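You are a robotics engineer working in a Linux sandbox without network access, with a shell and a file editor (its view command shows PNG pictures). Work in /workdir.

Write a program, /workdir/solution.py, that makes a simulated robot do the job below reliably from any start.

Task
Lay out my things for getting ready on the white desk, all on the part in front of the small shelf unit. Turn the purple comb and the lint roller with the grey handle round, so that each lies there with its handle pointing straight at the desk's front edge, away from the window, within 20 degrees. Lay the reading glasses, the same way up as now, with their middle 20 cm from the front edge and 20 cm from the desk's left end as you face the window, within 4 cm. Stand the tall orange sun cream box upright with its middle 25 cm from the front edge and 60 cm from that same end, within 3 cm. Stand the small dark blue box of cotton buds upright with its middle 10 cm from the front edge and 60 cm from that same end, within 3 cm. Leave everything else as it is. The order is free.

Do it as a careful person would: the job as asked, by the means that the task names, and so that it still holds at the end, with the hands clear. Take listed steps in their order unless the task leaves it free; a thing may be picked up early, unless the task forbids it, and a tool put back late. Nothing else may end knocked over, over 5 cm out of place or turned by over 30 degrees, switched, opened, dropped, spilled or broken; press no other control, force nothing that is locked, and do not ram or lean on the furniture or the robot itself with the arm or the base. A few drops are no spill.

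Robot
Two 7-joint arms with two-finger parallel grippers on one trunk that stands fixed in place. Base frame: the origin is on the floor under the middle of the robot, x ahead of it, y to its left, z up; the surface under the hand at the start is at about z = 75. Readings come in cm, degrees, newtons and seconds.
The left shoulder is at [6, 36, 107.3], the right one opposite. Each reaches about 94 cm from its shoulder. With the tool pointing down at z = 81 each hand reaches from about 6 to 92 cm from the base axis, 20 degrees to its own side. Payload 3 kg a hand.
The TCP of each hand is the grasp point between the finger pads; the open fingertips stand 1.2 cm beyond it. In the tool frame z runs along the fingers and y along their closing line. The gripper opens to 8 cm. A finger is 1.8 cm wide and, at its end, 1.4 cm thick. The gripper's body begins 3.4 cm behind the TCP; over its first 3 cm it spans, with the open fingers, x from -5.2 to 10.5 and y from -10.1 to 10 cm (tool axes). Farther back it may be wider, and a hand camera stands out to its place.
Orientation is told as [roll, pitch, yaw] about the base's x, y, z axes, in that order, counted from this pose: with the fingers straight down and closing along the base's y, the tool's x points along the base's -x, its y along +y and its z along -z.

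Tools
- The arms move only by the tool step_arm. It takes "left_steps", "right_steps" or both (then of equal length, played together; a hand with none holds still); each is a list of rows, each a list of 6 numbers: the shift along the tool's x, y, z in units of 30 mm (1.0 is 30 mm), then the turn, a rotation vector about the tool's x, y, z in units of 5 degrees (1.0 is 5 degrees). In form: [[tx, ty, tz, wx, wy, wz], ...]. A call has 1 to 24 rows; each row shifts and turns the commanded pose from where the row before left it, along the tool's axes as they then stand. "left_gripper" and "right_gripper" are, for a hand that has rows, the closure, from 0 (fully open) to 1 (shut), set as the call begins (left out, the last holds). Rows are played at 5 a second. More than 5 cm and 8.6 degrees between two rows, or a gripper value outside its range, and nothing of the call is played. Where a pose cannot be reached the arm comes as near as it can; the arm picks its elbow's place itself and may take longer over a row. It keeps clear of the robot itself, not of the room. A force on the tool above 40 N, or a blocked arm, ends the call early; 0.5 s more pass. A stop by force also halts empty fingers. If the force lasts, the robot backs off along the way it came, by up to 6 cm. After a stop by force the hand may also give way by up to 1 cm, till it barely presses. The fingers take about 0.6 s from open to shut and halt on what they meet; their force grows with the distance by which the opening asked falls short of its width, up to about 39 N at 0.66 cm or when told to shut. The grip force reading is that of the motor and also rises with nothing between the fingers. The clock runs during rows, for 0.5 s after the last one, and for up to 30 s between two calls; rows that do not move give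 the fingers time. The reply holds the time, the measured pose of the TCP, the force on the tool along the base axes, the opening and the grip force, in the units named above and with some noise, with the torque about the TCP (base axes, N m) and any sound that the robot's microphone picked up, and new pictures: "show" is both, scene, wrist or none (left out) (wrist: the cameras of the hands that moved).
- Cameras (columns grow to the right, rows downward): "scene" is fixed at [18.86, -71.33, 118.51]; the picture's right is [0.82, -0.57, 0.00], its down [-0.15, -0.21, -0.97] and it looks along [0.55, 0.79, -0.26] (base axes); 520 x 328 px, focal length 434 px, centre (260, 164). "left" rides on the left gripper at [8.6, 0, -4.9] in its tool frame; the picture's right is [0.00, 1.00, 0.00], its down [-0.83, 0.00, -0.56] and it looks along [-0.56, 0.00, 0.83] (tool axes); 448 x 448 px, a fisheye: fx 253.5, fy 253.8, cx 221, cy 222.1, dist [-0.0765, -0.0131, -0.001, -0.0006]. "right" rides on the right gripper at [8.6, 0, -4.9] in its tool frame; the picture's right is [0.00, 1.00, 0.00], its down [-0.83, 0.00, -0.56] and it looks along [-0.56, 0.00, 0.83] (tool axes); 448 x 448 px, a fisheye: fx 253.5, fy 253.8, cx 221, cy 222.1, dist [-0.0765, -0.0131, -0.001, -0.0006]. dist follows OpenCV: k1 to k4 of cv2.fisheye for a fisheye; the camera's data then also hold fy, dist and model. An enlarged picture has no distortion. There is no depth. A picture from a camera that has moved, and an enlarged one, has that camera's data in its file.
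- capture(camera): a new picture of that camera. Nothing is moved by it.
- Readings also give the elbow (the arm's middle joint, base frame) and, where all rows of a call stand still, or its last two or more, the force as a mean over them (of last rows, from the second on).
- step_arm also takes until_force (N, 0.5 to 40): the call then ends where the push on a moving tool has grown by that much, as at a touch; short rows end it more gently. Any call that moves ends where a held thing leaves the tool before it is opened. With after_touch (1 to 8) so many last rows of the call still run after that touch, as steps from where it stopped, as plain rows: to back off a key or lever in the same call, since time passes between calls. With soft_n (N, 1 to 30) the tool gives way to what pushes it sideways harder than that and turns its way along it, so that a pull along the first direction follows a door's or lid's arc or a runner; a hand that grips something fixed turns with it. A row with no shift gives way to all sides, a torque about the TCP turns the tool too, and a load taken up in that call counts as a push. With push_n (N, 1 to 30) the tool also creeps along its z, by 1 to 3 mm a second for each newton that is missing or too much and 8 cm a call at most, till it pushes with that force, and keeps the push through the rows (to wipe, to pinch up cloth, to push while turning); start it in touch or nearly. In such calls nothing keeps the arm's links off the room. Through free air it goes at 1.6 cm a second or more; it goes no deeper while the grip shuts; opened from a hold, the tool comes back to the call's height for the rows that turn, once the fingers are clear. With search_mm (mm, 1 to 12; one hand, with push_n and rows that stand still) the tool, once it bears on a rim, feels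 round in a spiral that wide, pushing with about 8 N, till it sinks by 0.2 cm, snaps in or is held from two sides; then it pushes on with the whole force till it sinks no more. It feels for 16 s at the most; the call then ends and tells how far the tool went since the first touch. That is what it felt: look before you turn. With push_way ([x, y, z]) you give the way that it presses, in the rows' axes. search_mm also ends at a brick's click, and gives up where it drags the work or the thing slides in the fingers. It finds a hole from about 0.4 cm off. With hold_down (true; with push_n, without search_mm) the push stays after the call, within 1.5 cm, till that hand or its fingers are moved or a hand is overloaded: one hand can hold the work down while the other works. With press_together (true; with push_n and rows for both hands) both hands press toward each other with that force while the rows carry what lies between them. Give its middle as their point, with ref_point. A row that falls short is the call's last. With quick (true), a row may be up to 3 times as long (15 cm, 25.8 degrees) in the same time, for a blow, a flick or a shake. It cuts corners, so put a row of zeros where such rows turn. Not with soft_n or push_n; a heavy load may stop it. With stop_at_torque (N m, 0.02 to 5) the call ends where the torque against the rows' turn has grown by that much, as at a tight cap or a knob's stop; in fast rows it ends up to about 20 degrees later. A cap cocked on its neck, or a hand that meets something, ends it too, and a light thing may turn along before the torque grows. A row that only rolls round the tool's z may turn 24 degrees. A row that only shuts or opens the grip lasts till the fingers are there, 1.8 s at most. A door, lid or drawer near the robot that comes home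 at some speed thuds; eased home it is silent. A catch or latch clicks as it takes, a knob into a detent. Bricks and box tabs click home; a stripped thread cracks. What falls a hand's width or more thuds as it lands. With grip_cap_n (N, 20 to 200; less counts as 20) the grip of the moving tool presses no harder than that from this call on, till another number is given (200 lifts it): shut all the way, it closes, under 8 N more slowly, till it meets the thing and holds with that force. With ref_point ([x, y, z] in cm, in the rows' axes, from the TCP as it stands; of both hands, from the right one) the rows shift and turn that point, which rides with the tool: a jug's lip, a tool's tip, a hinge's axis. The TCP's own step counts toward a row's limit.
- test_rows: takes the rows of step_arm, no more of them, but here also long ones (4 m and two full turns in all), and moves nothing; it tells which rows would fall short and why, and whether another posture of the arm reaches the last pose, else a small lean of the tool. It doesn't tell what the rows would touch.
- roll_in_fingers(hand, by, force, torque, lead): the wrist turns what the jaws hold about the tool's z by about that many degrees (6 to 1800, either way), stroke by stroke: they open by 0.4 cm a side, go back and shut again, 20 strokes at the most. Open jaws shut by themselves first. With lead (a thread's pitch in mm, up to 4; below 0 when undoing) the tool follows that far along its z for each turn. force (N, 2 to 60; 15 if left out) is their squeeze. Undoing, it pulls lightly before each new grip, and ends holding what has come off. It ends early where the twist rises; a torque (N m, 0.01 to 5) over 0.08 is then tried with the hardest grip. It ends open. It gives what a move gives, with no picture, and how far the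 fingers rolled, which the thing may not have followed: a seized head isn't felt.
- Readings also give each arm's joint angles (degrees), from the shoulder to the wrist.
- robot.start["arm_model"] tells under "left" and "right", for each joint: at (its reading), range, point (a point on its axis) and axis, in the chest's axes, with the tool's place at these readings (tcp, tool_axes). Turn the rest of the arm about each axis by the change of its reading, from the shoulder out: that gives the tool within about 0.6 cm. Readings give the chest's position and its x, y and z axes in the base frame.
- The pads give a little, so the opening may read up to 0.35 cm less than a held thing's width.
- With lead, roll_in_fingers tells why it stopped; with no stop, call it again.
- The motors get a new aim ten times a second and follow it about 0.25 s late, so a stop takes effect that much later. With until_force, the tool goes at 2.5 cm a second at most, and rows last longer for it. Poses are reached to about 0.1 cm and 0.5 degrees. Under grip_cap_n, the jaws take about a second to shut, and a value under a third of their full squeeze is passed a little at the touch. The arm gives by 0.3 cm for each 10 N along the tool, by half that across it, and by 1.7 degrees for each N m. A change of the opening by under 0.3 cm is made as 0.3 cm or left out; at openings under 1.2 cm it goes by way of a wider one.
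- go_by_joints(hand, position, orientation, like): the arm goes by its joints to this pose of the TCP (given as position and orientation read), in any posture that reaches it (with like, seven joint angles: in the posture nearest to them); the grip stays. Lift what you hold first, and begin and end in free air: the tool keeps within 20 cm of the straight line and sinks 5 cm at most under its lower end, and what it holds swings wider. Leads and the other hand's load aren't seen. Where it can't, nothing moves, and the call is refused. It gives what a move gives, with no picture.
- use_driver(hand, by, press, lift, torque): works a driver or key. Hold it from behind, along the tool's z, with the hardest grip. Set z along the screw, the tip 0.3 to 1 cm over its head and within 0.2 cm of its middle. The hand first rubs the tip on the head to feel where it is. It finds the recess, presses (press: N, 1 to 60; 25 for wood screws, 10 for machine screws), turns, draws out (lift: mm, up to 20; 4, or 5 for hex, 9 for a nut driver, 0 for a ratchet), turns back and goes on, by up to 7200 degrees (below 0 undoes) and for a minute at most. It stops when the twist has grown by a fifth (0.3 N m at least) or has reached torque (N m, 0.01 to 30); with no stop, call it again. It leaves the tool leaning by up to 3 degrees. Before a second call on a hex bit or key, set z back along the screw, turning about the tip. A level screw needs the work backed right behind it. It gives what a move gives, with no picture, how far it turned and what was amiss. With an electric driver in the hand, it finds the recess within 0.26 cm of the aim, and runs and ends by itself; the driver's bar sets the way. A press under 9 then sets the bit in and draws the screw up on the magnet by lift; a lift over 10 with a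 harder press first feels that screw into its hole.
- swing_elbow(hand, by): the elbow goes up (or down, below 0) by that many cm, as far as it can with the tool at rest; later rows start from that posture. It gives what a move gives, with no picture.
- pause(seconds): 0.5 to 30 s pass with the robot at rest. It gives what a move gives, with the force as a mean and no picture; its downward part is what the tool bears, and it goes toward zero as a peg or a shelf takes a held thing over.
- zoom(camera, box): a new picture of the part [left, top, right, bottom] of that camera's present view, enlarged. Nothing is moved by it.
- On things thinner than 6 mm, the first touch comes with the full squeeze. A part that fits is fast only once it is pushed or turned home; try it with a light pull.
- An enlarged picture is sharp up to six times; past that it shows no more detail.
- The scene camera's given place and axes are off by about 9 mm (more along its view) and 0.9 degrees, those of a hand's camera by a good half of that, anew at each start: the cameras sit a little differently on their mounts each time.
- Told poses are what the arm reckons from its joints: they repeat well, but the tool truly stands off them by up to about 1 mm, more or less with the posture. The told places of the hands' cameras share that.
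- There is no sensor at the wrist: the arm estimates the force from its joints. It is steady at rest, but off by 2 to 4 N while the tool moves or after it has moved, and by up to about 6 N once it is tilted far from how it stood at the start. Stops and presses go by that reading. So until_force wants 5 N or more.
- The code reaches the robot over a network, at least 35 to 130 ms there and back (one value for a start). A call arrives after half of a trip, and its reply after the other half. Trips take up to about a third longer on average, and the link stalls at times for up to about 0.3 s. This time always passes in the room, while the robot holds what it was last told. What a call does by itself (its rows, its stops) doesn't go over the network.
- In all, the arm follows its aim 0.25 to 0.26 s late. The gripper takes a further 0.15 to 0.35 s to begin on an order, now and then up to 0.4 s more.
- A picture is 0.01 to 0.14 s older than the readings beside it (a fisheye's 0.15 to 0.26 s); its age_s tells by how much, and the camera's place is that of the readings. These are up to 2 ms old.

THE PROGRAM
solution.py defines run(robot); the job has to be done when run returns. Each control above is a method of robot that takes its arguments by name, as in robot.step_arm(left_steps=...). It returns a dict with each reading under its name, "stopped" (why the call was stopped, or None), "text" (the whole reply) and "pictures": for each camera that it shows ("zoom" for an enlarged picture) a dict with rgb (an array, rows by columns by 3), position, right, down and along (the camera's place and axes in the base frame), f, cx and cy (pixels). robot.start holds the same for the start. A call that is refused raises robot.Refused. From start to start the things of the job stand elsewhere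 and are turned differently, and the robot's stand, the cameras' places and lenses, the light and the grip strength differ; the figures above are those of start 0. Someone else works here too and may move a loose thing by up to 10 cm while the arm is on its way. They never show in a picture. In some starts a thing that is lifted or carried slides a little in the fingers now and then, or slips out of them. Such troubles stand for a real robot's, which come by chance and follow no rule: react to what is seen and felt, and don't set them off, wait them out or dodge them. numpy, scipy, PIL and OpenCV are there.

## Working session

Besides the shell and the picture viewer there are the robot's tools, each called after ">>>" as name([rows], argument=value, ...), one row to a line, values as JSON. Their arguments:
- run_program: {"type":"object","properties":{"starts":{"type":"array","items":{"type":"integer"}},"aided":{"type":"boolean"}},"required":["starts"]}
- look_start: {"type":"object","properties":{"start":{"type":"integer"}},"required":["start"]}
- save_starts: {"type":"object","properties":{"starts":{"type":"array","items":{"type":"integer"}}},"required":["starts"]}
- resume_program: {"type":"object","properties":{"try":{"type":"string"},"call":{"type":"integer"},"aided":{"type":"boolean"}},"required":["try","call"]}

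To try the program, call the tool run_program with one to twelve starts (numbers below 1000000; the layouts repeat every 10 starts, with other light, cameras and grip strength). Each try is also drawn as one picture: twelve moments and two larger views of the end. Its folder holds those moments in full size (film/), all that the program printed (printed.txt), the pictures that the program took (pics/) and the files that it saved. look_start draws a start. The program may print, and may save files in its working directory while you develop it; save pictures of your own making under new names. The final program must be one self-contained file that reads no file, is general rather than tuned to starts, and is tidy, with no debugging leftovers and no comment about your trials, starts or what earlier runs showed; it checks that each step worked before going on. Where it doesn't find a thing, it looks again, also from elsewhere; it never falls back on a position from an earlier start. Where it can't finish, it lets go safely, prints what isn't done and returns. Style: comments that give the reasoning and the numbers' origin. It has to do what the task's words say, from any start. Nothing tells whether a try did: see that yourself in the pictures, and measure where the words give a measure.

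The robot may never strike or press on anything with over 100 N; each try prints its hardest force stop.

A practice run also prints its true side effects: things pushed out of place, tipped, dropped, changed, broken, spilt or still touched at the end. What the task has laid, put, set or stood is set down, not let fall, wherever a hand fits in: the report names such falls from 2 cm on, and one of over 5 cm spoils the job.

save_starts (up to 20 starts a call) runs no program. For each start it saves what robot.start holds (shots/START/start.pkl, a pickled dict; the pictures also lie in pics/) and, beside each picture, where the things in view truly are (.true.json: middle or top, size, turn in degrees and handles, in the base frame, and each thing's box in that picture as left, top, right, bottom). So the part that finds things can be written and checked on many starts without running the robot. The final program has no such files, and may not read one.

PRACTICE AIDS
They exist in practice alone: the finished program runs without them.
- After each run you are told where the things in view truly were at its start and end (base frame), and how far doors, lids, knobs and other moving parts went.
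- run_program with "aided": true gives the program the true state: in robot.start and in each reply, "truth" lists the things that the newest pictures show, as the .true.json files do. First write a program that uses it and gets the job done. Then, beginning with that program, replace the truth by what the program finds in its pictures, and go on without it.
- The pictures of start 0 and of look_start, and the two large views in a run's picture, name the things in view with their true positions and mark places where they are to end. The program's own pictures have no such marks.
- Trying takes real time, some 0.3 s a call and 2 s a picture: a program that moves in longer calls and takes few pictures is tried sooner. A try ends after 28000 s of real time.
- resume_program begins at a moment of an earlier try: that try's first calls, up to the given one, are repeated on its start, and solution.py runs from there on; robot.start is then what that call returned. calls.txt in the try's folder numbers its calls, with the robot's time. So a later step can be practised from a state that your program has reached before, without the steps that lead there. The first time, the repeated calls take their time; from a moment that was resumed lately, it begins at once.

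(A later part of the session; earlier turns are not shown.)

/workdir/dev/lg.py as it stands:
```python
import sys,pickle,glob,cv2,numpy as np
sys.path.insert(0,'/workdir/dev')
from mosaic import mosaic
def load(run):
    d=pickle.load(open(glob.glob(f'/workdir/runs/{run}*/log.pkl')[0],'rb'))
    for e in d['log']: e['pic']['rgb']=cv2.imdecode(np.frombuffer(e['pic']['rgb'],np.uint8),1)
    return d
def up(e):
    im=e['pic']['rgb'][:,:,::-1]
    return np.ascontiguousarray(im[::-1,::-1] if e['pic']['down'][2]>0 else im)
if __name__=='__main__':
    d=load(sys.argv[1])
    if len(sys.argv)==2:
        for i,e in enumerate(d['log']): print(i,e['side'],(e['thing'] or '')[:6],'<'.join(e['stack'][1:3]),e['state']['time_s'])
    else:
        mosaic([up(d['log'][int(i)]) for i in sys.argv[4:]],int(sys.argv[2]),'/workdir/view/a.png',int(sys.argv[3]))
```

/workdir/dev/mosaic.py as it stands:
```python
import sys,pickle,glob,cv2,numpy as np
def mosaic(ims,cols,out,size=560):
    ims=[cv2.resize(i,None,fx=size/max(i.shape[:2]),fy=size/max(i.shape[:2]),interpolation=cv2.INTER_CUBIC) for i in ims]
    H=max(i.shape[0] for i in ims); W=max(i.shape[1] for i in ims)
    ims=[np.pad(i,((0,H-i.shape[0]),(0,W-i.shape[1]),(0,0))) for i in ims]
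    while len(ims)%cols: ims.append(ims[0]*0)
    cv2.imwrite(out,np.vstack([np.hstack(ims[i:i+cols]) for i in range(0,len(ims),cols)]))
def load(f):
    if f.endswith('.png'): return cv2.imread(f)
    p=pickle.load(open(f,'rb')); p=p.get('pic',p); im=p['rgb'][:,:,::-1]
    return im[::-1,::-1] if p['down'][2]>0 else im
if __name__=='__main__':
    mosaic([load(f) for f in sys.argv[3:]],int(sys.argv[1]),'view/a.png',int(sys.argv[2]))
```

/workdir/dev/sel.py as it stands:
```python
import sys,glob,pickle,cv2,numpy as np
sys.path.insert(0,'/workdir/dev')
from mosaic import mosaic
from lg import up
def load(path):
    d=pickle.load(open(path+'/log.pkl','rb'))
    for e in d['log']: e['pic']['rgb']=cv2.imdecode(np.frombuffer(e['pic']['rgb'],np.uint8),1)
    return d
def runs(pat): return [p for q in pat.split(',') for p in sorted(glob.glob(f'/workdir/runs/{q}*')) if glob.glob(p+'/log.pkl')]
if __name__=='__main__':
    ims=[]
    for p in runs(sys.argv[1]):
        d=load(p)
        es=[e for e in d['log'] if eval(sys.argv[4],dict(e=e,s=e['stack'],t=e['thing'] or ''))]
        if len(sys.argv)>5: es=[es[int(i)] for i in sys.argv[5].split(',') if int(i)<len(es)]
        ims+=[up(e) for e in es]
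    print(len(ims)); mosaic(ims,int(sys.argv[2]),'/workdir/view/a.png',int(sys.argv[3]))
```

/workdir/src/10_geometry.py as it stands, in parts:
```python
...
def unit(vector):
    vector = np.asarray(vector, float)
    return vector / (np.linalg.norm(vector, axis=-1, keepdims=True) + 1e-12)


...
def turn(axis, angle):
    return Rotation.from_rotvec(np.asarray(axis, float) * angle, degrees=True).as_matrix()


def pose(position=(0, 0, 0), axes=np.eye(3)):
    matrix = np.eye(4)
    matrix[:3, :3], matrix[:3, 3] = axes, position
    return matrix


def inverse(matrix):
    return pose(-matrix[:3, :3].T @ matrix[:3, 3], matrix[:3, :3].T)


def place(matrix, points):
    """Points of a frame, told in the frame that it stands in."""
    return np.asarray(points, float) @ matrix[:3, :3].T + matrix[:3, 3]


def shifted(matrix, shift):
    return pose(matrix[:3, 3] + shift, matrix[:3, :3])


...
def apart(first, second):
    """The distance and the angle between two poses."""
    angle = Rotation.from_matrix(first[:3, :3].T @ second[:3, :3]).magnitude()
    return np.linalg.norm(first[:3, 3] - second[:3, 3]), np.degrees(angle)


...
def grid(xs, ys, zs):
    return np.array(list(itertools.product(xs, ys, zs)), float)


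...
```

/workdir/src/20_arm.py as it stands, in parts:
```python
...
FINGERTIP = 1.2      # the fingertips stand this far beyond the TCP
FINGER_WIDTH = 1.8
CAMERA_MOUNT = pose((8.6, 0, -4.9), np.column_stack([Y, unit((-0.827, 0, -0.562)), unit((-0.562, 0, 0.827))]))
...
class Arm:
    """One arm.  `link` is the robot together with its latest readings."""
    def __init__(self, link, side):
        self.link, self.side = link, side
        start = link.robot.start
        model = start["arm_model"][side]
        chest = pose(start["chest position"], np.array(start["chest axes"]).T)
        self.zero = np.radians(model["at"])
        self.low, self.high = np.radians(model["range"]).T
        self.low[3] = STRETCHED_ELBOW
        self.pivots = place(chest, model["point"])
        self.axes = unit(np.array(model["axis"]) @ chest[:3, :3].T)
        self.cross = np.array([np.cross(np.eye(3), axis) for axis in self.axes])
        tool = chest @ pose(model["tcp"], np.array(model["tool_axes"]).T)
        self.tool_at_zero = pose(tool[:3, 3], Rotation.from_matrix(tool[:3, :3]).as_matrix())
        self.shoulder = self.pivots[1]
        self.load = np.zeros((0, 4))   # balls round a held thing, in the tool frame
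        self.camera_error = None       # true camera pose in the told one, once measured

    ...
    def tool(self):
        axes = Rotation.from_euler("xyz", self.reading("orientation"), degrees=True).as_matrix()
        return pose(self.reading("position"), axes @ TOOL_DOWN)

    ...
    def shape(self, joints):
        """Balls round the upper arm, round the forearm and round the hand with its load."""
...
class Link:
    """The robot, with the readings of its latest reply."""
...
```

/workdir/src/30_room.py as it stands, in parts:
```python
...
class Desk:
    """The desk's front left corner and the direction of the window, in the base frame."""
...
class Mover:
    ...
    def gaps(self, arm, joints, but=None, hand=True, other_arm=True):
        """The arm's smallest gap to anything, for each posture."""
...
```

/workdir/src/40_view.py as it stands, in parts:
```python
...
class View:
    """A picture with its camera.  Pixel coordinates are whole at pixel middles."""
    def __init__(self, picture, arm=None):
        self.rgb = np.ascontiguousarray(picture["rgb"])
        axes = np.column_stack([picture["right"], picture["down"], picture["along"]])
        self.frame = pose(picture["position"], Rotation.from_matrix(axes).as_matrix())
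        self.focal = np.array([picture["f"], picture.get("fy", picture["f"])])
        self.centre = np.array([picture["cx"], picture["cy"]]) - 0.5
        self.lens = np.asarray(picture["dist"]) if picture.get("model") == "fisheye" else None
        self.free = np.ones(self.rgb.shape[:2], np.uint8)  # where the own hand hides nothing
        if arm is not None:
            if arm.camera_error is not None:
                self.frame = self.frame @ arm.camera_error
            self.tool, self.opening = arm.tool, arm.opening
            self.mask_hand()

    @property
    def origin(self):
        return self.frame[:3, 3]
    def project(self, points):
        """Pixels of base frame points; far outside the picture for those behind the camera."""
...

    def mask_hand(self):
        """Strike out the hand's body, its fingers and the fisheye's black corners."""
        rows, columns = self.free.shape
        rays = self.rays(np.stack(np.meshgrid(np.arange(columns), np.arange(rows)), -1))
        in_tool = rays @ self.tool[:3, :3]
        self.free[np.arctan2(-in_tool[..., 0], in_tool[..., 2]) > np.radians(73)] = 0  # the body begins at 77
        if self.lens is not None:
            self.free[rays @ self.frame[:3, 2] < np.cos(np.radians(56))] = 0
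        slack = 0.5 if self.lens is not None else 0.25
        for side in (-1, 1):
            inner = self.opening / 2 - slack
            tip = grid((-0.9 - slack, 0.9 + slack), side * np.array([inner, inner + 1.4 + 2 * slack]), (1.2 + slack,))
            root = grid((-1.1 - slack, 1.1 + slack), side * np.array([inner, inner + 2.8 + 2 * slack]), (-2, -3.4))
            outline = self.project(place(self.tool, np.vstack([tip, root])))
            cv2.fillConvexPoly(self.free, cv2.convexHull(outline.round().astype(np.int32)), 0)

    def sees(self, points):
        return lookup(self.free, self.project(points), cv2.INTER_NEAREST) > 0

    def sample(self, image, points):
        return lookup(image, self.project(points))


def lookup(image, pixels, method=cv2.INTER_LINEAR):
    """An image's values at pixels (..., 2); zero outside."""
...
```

```bash
cd /workdir && python3 - <<'EOF'
import sys; sys.path.insert(0,'dev')
from sel import *
ims=[]
d=load('runs/006_start13'); L=d['log']
for i,e in enumerate(L):
    if e['thing'] and e['thing'][:4] in('blue','oran'): ims.append(up(e))
d=load('runs/008_start27'); ims+=[up(e) for e in d['log'][-3:]]
d=load('runs/006_start14'); ims+=[up(e) for e in d['log'] if 'watch' in e['stack']]; ims.append(up(d['log'][-1]))
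print(len(ims)); mosaic(ims,6,'view/a.png',320)
EOF
```

```text
24
```

View /workdir/view/a.png

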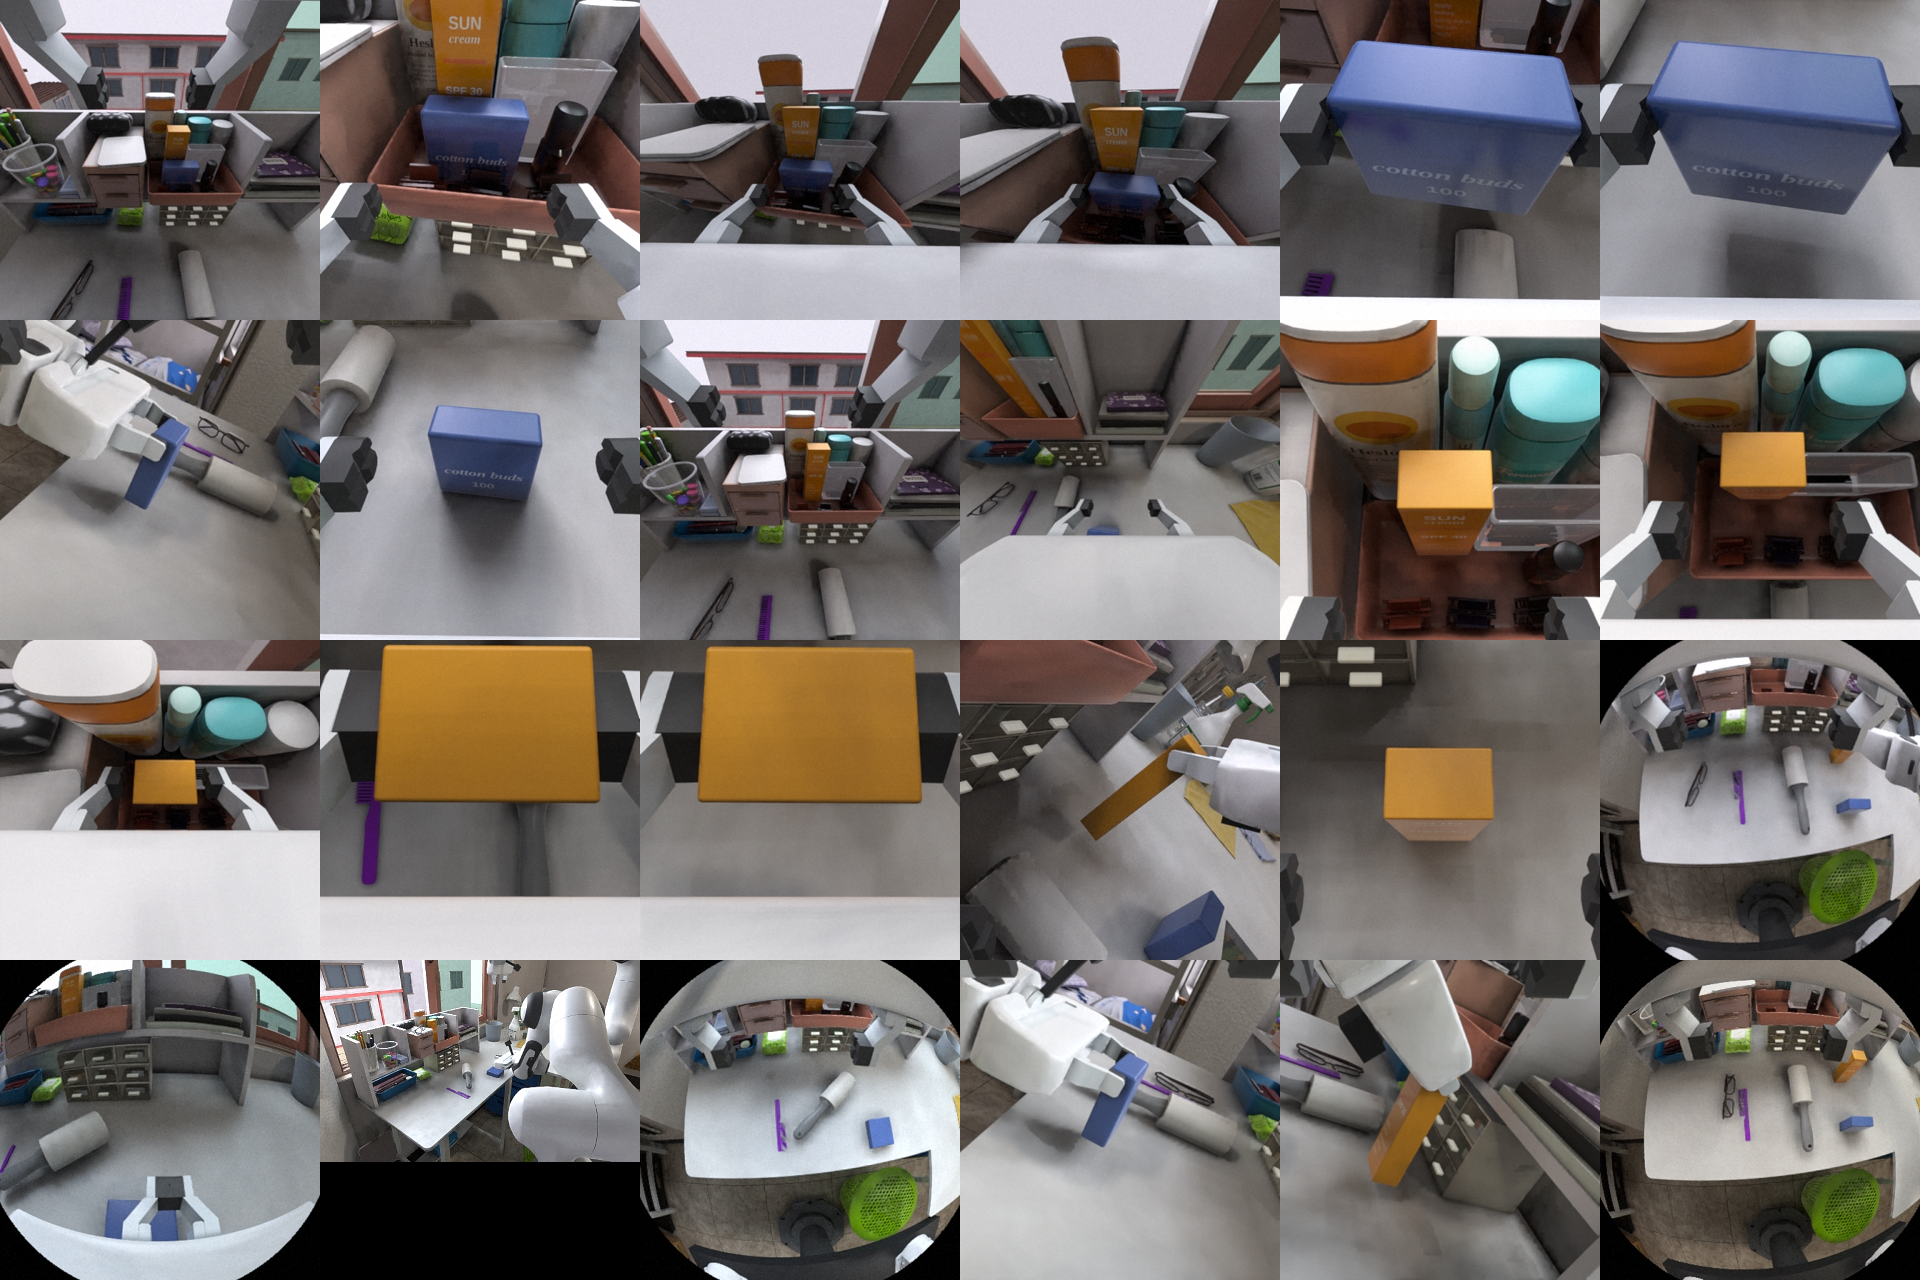

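```bash
cd /workdir && cat > dev/core.py <<'EOF'
import sys,glob
sys.path.insert(0,'/workdir/dev')
exec(''.join(open(f).read() for f in sorted(glob.glob('/workdir/src/[0-9]*.py'))))
from sel import load, runs, up
from mosaic import mosaic
np.set_printoptions(precision=2, suppress=True, linewidth=200)
class FakeRobot:
    def __init__(s,start): s.start=start
def view_of(d,e,error=None):
    link=Link(FakeRobot(d['start'])); link.readings=e['state']
    arm=Arm(link,e['side']); arm.camera_error=error
    v=View(e['pic'],arm); v.arm=arm
    return v
def truth_of(e,name):
    name={'blue box of cotton buds':'blue cotton bud box'}.get(name,name)
    return next((t for t in e['truth'] or [] if t['name']==name),None)
def true_pose(e,name):
    t=truth_of(e,name)
    return None if t is None else pose(t['centre'],turn(Z,t['yaw']+180*(name=='lint roller')))
def true_desk(d):
    for tr in [d['start'].get('truth')]+[e['truth'] for e in d['log']]:
        for t in tr or []:
            if t['name']=='window desk top':
                a=t['yaw']+90
                return Desk(np.array(t['top'])-turn(Z,a)@[16.7,-39,0],a)
def draw(v,pts,col=(0,0,255),im=None,k=2):
    im=cv2.resize(v.rgb[:,:,::-1],None,fx=k,fy=k,interpolation=cv2.INTER_CUBIC) if im is None else im
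    for p in v.project(pts).reshape(-1,2): cv2.circle(im,tuple((((p+0.5)*k-0.5)*8).round().astype(int).clip(-99999,99999).tolist()),10,col,-1,cv2.LINE_AA,3)
    return im
EOF
cat > dev/t6.py <<'EOF'
exec(open('/workdir/dev/core.py').read())
ims=[]
for p in runs('006')[:3]:
    d=load(p)
    for e in [e for e in d['log'] if 'calibrate' in e['stack']][:1]+[e for e in d['log'] if (e['thing'] or '')[:4]=='blue' and 'close_look' in e['stack']][:1]:
        v=view_of(d,e)
        # virtual pinhole looking at the pad
        for side in (1,):
            c=np.array([0,side*(v.opening/2+0.7),0.3]); eye=CAMERA_MOUNT[:3,3]
            al=unit(c-eye); r=unit(np.cross(-X,al)); dn=np.cross(al,r)
            g=np.linspace(-2.2,2.2,440); P=c+g[None,:,None]*r+g[:,None,None]*dn
            im=v.sample(v.rgb,place(v.tool,P))[:,:,::-1].copy()
            im=(255*(im/255.)**0.7).astype(np.uint8)
            ims.append(im)
mosaic(ims,3,'view/a.png',440)
EOF
python3 dev/t6.py
```

```text
(no output)
```

View /workdir/view/a.png

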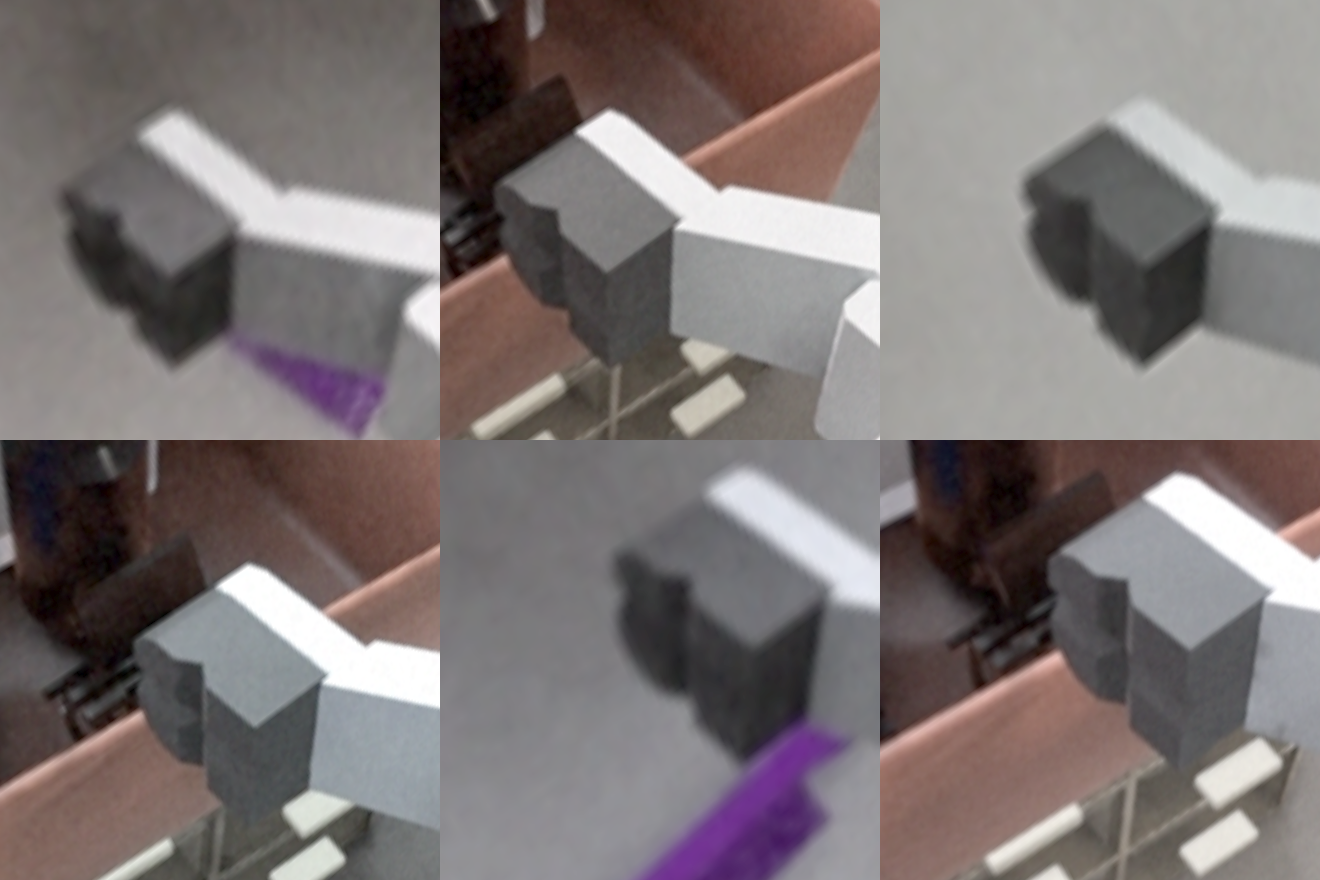

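```bash
cd /workdir && cat > dev/t6.py <<'EOF'
exec(open('/workdir/dev/core.py').read())
ims=[]
for p in runs('006')[1:3]:
    d=load(p)
    for e in [e for e in d['log'] if (e['thing'] or '')[:4]=='blue' and 'close_look' in e['stack']][:1]:
        v=view_of(d,e); print(v.opening)
        ys=np.arange(-8,8,0.01); zs=np.arange(2.2,-3.8,-0.01)
        P=np.stack(np.broadcast_arrays(0.9,ys[None,:],zs[:,None]),-1)
        im=v.sample(v.rgb,place(v.tool,P))[:,:,::-1].copy()
        im=(255*(im/255.)**0.7).astype(np.uint8)
        for y in range(-8,8):
            for z in range(-3,3): cv2.circle(im,(int((y+8)*100),int((2.2-z)*100)),2,(0,255,255),-1)
        ims.append(im)
cv2.imwrite('view/a.png',np.vstack(ims))
EOF
python3 dev/t6.py
```

```text
8.0
8.01
```

View /workdir/view/a.png

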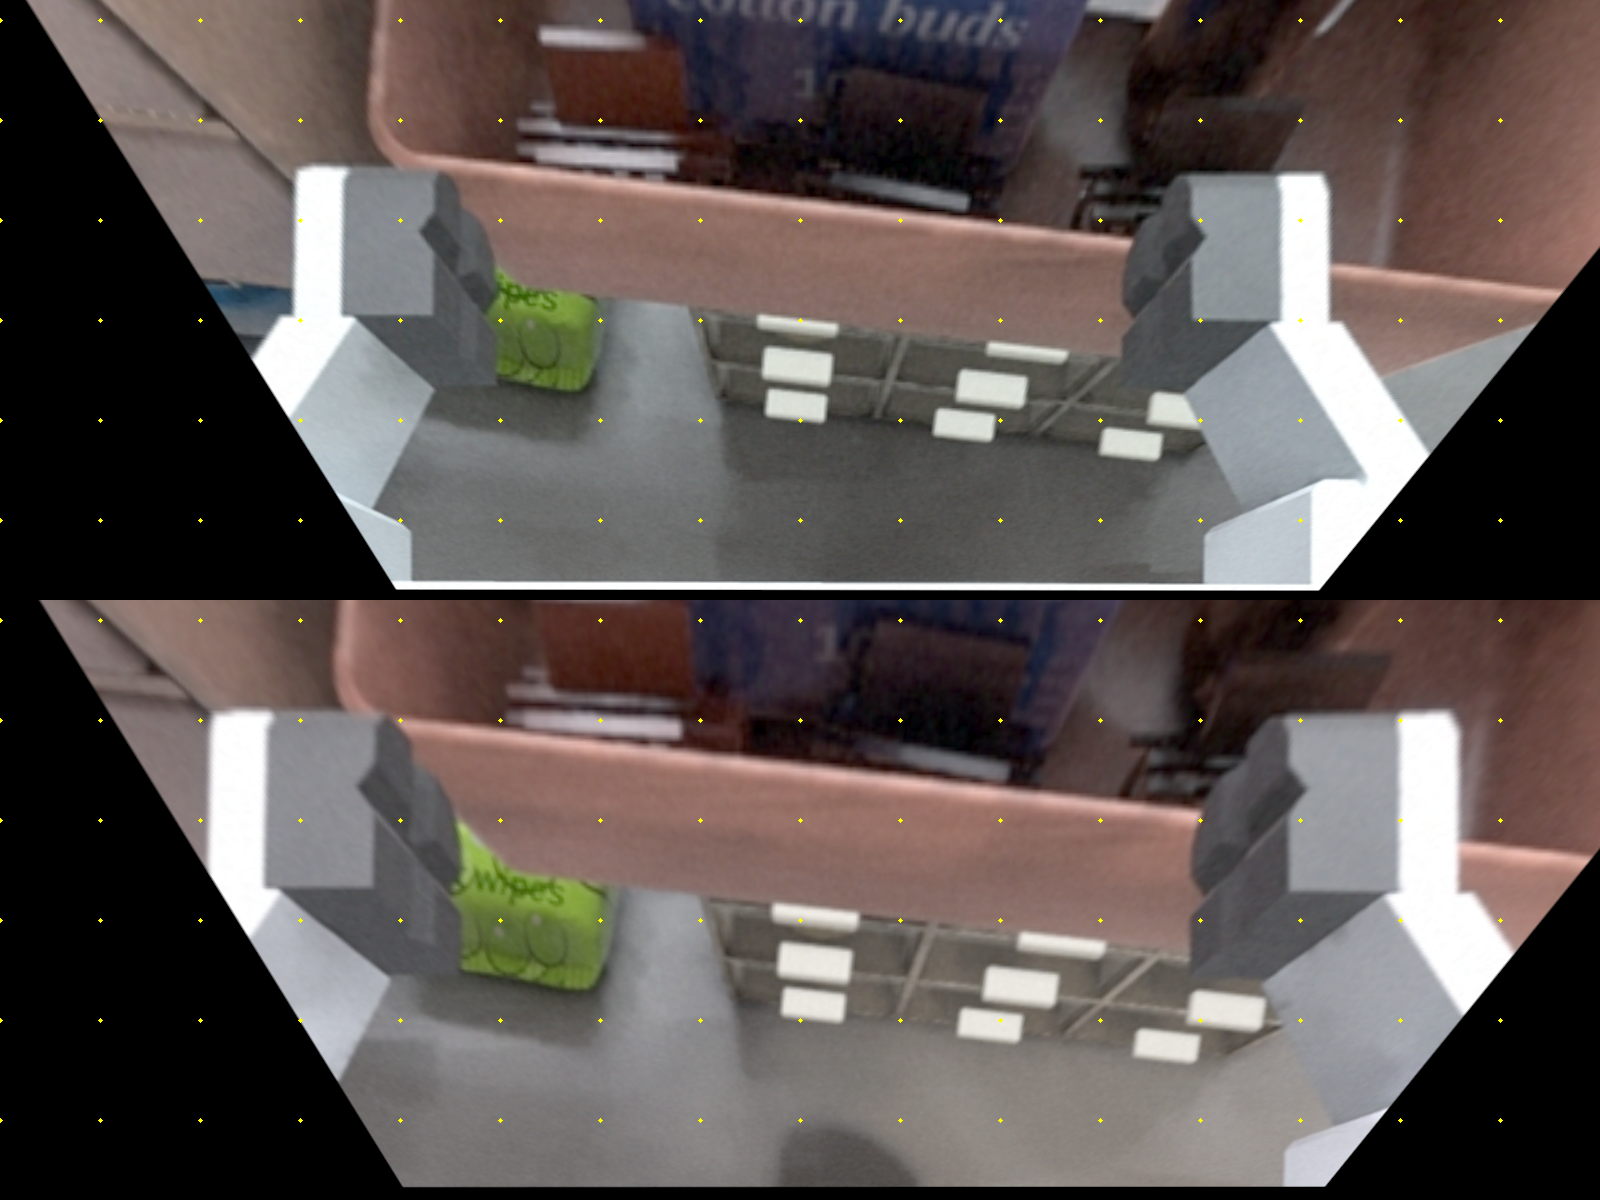

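```bash
cd /workdir && cat > src/50_vision.py <<'EOF'
# ----------------------------------------------------------------------------
# Fitting shapes to pictures.  A shape is judged by what its edges separate, not
# by absolute colours, so that light, shadows and colour cast matter little.
# Functions here take stacks of poses (n, 4, 4) and judge them all at once.
# ----------------------------------------------------------------------------

def edges_along(line, step):
    """Points about `step` apart on a polyline, and its direction at each."""
    line = np.asarray(line, float)
    points, tangents = [], []
    for first, second in zip(line, line[1:]):
        count = max(1, round(np.linalg.norm(second - first) / step))
        points += [first + (i + 0.5) / count * (second - first) for i in range(count)]
        tangents += [unit(second - first)] * count
    return np.array([points, tangents])


def eye_in(view, poses):
    """The camera's place in each pose's frame: (n, 1, 3)."""
    return (view.origin - poses[:, None, :3, 3]) @ poses[:, :3, :3]


def probe(view, cue, poses, edges, gap):
    """A cue's values `gap` to the left and to the right of edge points, and whether both are in sight."""
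    spin = np.swapaxes(poses[:, :3, :3], 1, 2)
    points = edges[0] @ spin + poses[:, None, :3, 3]
    sight = view.origin - points
    pixel = np.linalg.norm(sight, axis=-1, keepdims=True) / view.focal[0]
    aside = unit(np.cross(sight, edges[1] @ spin)) * np.maximum(gap, 1.2 * pixel)
    left, right = view.project(points + aside), view.project(points - aside)
    seen = lookup(view.free, left, cv2.INTER_NEAREST) & lookup(view.free, right, cv2.INTER_NEAREST)
    return lookup(view.cue(cue), left), lookup(view.cue(cue), right), seen


def evidence(values, seen, weights=1.0):
    """Per pose: the weighted sum of the values in sight, the weight in sight, and the whole weight."""
    weights = np.broadcast_to(weights, seen.shape)
    return np.array([(values * seen * weights).sum(1), (seen * weights).sum(1), weights.sum(1)])


def rating(pieces):
    """The mean of the evidence in sight, from 0 to 1; marked down if over 40 % is hidden."""
    total, seen, whole = sum(pieces)
    return total / np.maximum(seen, 0.6 * whole + 1e-6)


def nudged(start, changes, axes=np.eye(3)):
    """Poses shifted along and turned about the axes through their own middle, by changes (n, 6)."""
    poses = np.tile(start, (len(changes), 1, 1))
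    poses[:, :3, 3] += changes[:, :3] @ axes.T
    poses[:, :3, :3] = Rotation.from_rotvec(changes[:, 3:] @ axes.T, degrees=True).as_matrix() @ start[:3, :3]
    return poses


def refine(rate, start, spread, gaps, axes=np.eye(3)):
    """The best pose near `start` and its rating, by drawing ever closer round the best draws.

    `spread` is how far it may be off along and about the axes; `gaps` go from coarse to fine.
    """
    rng = np.random.default_rng(3)
    spread = np.asarray(spread, float)
    middle, scatter = np.zeros(6), np.diag(spread ** 2)
    for gap in np.repeat(gaps, 4):
        draws = rng.multivariate_normal(middle, scatter, 130, method="eigh")
        best = draws[np.argsort(-rate(nudged(start, draws, axes), gap))[:13]]
        scatter = 0.7 * (best - middle).T @ (best - middle) / len(best) + 0.3 * scatter
        middle = best.mean(0)
    found = nudged(start, middle[None], axes)
    return rate(found, gaps[-1])[0], found[0]


def best_seeds(rate, seeds, gap, count, distance=2.0, angle=20.0):
    """The best few of many poses, no two of them alike."""
    ratings = np.concatenate([rate(seeds[i:i + 2000], gap) for i in range(0, len(seeds), 2000)])
    kept = []
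    for seed in seeds[np.argsort(-ratings)[:300]]:
        if all(np.max(np.divide(apart(seed, other), (distance, angle))) > 1 for other in kept):
            kept.append(seed)
            if len(kept) == count:
                break
    return kept


def spread_over(places, axes, swings):
    """Poses at all the places, with the axes turned about the vertical by all the swings."""
    poses = np.tile(np.eye(4), (len(places), len(swings), 1, 1))
    poses[..., :3, 3] = np.asarray(places)[:, None]
    poses[..., :3, :3] = [turn(Z, swing) @ axes for swing in swings]
    return poses.reshape(-1, 4, 4)


def camera_shift(view):
    """How far the camera truly sits from its told place (tool axes), and how sure that is.

    The fingers are where the readings say, so any offset in the picture is the
    camera's.  The lines are those on a finger's face toward the camera, measured
    in enlarged pictures: y from the pad's surface outward, and z.
    """
    lines = [([(0.95, 1.1), (0.95, -0.3)], True),                    # white shell against the dark pad
             ([(1.45, -0.25), (1.45, 1.1)], False), ([(1.4, 1.2), (0.1, 1.2)], False),  # outline of the tip
             ([(0.05, -0.35), (0.8, -0.35)], False), ([(0, -0.3), (0, 0.35)], False),   # back and face of the pad
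             ([(0.9, -0.45), (1.7, -1.8)], False), ([(2.45, -1.7), (1.65, -0.45)], False)]  # the slanting link
    edges, signs = [], []
    for side, (line, signed) in itertools.product((1, -1), lines):
        edges.append(edges_along([(FINGER_WIDTH / 2, side * (view.opening / 2 + y), z) for y, z in line], 0.25))
        signs += [side * signed] * edges[-1].shape[1]
    edges, signs = np.concatenate(edges, 1), np.array(signs)

    def rate(poses, gap):
        left, right, _ = probe(view, "lightness", poses, edges, gap)
        step = np.where(signs, signs * (left - right), np.abs(left - right))
        return np.average(np.tanh(step / 0.25), axis=1, weights=1 + 2 * np.abs(signs))

    # The mount is off by some 0.5 cm across the view and twice that along it.
    sight = view.frame[:3, :3]
    shifts = grid(np.arange(-1.5, 1.6, 0.2), np.arange(-1.5, 1.6, 0.2), np.arange(-2.7, 2.8, 0.3))
    seeds = nudged(view.tool, np.hstack([shifts, 0 * shifts]), sight)
    rated, seen = max((refine(rate, seed, (0.1, 0.1, 0.25, 0, 0, 0), (0.14, 0.08, 0.05), sight)
                       for seed in best_seeds(rate, seeds, 0.16, 4, 0.5)), key=lambda fit: fit[0])
    return rated, (view.tool[:3, 3] - seen[:3, 3]) @ view.tool[:3, :3]
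EOF
python3 - <<'EOF'
s=open('/workdir/src/40_view.py').read()
s=s.replace("""            if arm.camera_error is not None:
                self.frame = self.frame @ arm.camera_error
            self.tool, self.opening = arm.tool, arm.opening
            self.mask_hand()
""","""            self.tool, self.opening = arm.tool, arm.opening
            if arm.camera_shift is not None:
                self.frame = shifted(self.frame, self.tool[:3, :3] @ arm.camera_shift)
            self.mask_hand(0.15 if arm.camera_shift is not None else 0.9)
""")
s=s.replace("""        self.free = np.ones(self.rgb.shape[:2], np.uint8)  # where the own hand hides nothing
""","""        self.free = np.ones(self.rgb.shape[:2], np.uint8)  # where the own hand hides nothing
        self.cues = {}
""")
s=s.replace("def mask_hand(self):","def mask_hand(self, slack):")
s=s.replace("        slack = 0.5 if self.lens is not None else 0.25\n","")
s=s.replace("""            tip = grid((-0.9 - slack, 0.9 + slack), side * np.array([inner, inner + 1.4 + 2 * slack]), (1.2 + slack,))
            root = grid((-1.1 - slack, 1.1 + slack), side * np.array([inner, inner + 2.8 + 2 * slack]), (-2, -3.4))
            outline = self.project(place(self.tool, np.vstack([tip, root])))
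            cv2.fillConvexPoly(self.free, cv2.convexHull(outline.round().astype(np.int32)), 0)
""","""            across = (-FINGER_WIDTH / 2 - slack, FINGER_WIDTH / 2 + slack)
            # The pad with its shell, then the link that slants outward from it: (y, y, z) at both ends.
            for ends in (((0, 1.5, FINGERTIP + slack), (0, 1.6, -0.4 - slack)), ((0.8, 1.6, -0.4), (0.5, 3.5, -3.4))):
                part = np.vstack([grid(across, side * (inner + np.array([near, far + 2 * slack])), (z,))
                                  for near, far, z in ends])
                outline = self.project(place(self.tool, part)).round().astype(np.int32)
                cv2.fillConvexPoly(self.free, cv2.convexHull(outline), 0)
""")
s=s.replace("""    def sees(self, points):""","""    def cue(self, name):
        \"\"\"An image of one property; shares of colour and logarithms do not change with the light.\"\"\"
        if name not in self.cues:
            red, green, blue = cv2.split(cv2.GaussianBlur(self.rgb.astype(np.float32), (0, 0), 0.8))
            whole = red + green + blue + 30  # the 30 keeps down the grain of dark parts
            self.cues[name] = {
                "lightness": lambda: np.log(whole),
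                "purple": lambda: (np.minimum(red, blue) - green) / whole,
                "blue": lambda: np.minimum(blue - np.maximum(red, green), 2 * (green - red) + 0.2 * whole) / whole,
                "orange": lambda: np.minimum(green - blue, 2 * (red - green)) / whole,
            }[name]()
        return self.cues[name]

    def sees(self, points):""")
open('/workdir/src/40_view.py','w').write(s)
s=open('/workdir/src/20_arm.py').read()
s=s.replace("self.camera_error = None       # true camera pose in the told one, once measured","self.camera_shift = None       # from the camera's told place to its true one, once measured")
open('/workdir/src/20_arm.py','w').write(s)
s=open('/workdir/dev/core.py').read()
s=s.replace("arm.camera_error=error","arm.camera_shift=error")
open('/workdir/dev/core.py','w').write(s)
EOF
cat > dev/t7.py <<'EOF'
exec(open('/workdir/dev/core.py').read())
import time
for p in runs('006')[:4]:
    d=load(p); print(p)
    for side in ('left','right'):
        e=dict(pic=d['start']['pictures'][side],side=side,state=d['start'])
        t=time.time(); r,s=camera_shift(view_of(d,e)); print(side,'start %.2f'%r,s,'%.1fs'%(time.time()-t))
        out=[]
        for i,e in enumerate(d['log']):
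            if e['side']!=side: continue
            v=view_of(d,e)
            px=v.project(place(v.tool,grid((0.9,),(-v.opening/2-2.5,v.opening/2+2.5),(1.5,-1.8))))
            if px.min()<0 or px.max()>447: continue
            r,s=camera_shift(v); out.append('%s %.2f %s'%(e['stack'][2][:3] if 'calibrate' not in e['stack'] else 'CAL',r,s))
            if len(out)>=9: break
        print('   ',' | '.join(out))
EOF
python3 dev/t7.py
```

```text
/workdir/runs/006_start11
left start 0.84 [ 0.5   0.29 -0.25] 0.3s
    run 0.81 [ 0.49  0.29 -0.22] | CAL 0.94 [ 0.56  0.29 -0.27] | tra 0.80 [ 0.47  0.29 -0.15] | tra 0.81 [ 0.56  0.28 -0.24] | tra 0.84 [ 0.55  0.29 -0.13] | run 0.34 [0.22 0.72 1.87] | run 0.49 [ 0.98 -0.12  1.71] | tra 0.86 [ 0.39  0.29 -0.1 ] | tra 0.77 [ 0.55  0.31 -0.19]
right start 0.80 [ 0.12  0.07 -0.6 ] 0.3s
    
/workdir/runs/006_start12
left start 0.80 [ 0.4  -0.14  0.42] 0.3s
    run 0.77 [ 0.44 -0.14  0.36] | run 0.78 [ 0.39 -0.15  0.43] | run 0.92 [ 0.43 -0.13  0.39] | CAL 0.97 [ 0.44 -0.17  0.49] | tra 0.88 [ 0.38 -0.19  0.42] | tra 0.91 [ 0.39 -0.17  0.5 ] | run 0.95 [ 0.41 -0.18  0.47] | tra 0.99 [ 0.48 -0.13  0.45] | tra 0.98 [ 0.51 -0.13  0.4 ]
right start 0.86 [ 0.01 -0.01  0.59] 0.3s
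    CAL 0.96 [ 0.04 -0.14  0.49] | tra 0.83 [ 0.06 -0.04  0.58] | tra 0.83 [ 0.06 -0.06  0.54] | tra 0.81 [ 0.01 -0.08  0.62] | run 0.40 [-0.    0.23  3.41] | run 0.55 [ 1.95 -0.13  1.75] | tra 0.88 [-0.11 -0.12  0.71] | tra 0.77 [ 0.04 -0.07  0.63] | tra 0.71 [-0.01 -0.05  0.65]
/workdir/runs/006_start13
left start 0.76 [-0.97 -0.22  0.88] 0.3s
    run 0.77 [-0.95 -0.26  0.89] | CAL 0.97 [-1.03 -0.3   0.92] | tra 0.76 [-0.96 -0.28  0.8 ] | tra 0.78 [-0.96 -0.31  0.9 ] | tra 0.79 [-0.95 -0.3   0.9 ] | tra 0.75 [-0.98 -0.24  0.86] | tra 0.75 [-0.94 -0.25  0.84] | tra 0.80 [-0.95 -0.3   0.9 ] | tra 0.74 [-1.01 -0.29  0.91]
right start 0.75 [ 0.16 -0.07 -0.89] 0.3s
    CAL 0.94 [ 0.28 -0.09 -0.85] | tra 0.98 [ 0.21 -0.13 -0.82]
/workdir/runs/006_start14
left start 0.78 [0.13 0.38 0.59] 0.3s
    run 0.79 [0.13 0.37 0.58] | CAL 0.97 [0.11 0.34 0.68] | tra 0.86 [0.16 0.28 0.58] | tra 0.81 [0.15 0.31 0.58] | run 0.75 [0.19 0.38 0.58] | run 0.76 [0.24 0.28 0.53] | run 0.95 [0.13 0.35 0.59] | tra 0.87 [0.16 0.33 0.58] | tra 0.88 [0.17 0.35 0.52]
right start 0.87 [-0.18  0.12  0.34] 0.3s
    CAL 0.94 [-0.22  0.25  0.26] | tra 0.85 [-0.09  0.14  0.28] | tra 0.81 [-0.11  0.11  0.37] | tra 0.84 [-0.09  0.11  0.34] | run 0.32 [-0.   -0.25  0.89] | run 0.45 [-0.38  0.44  3.06] | tra 0.86 [-0.32  0.21  0.41]
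```

```bash
cd /workdir && cat > dev/t6.py <<'EOF'
exec(open('/workdir/dev/core.py').read())
ims=[]
d=load(runs('006')[1])
es=[e for e in d['log'] if e['side']=='right']
cal=[e for e in es if 'calibrate' in e['stack']][0]
for e in [dict(pic=d['start']['pictures']['right'],side='right',state=d['start']),cal,es[2],es[3]]:
    r,s=camera_shift(view_of(d,e))
    v=view_of(d,e,s); print(r,s,v.opening,(inverse(v.tool)@view_of(d,e).frame)[:3,3], v.focal,v.centre)
    ys=np.arange(-8,8,0.01); zs=np.arange(1.7,-1.8,-0.01)
    P=np.stack(np.broadcast_arrays(0.9,ys[None,:],zs[:,None]),-1)
    im=v.sample(v.rgb,place(v.tool,P))[:,:,::-1].copy()
    im=(255*(im/255.)**0.7).astype(np.uint8)
    for sd in (1,-1):
        for y in (0,0.95,1.45):
            for z in (1.2,0.4,-0.35): cv2.circle(im,(int((sd*(v.opening/2+y)+8)*100),int((1.7-z)*100)),2,(0,0,255),-1)
    ims.append(im)
cv2.imwrite('view/a.png',np.vstack(ims))
EOF
python3 dev/t6.py
```

```text
0.8620588200481675 [ 0.01 -0.01  0.59] 8.0 [ 8.58 -0.05 -4.91] [253.5 253.8] [220.5 221.6]
0.9580954264350012 [ 0.04 -0.14  0.49] 8.0 [ 8.62  0.06 -4.86] [104.5 104.5] [223.3 223.3]
0.8329877892048332 [ 0.06 -0.06  0.54] 5.51 [ 8.62 -0.06 -4.91] [104.5 104.5] [223.3 223.3]
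0.8096324014531022 [ 0.01 -0.08  0.62] 5.51 [ 8.59 -0.03 -4.9 ] [104.5 104.5] [223.3 223.3]
```

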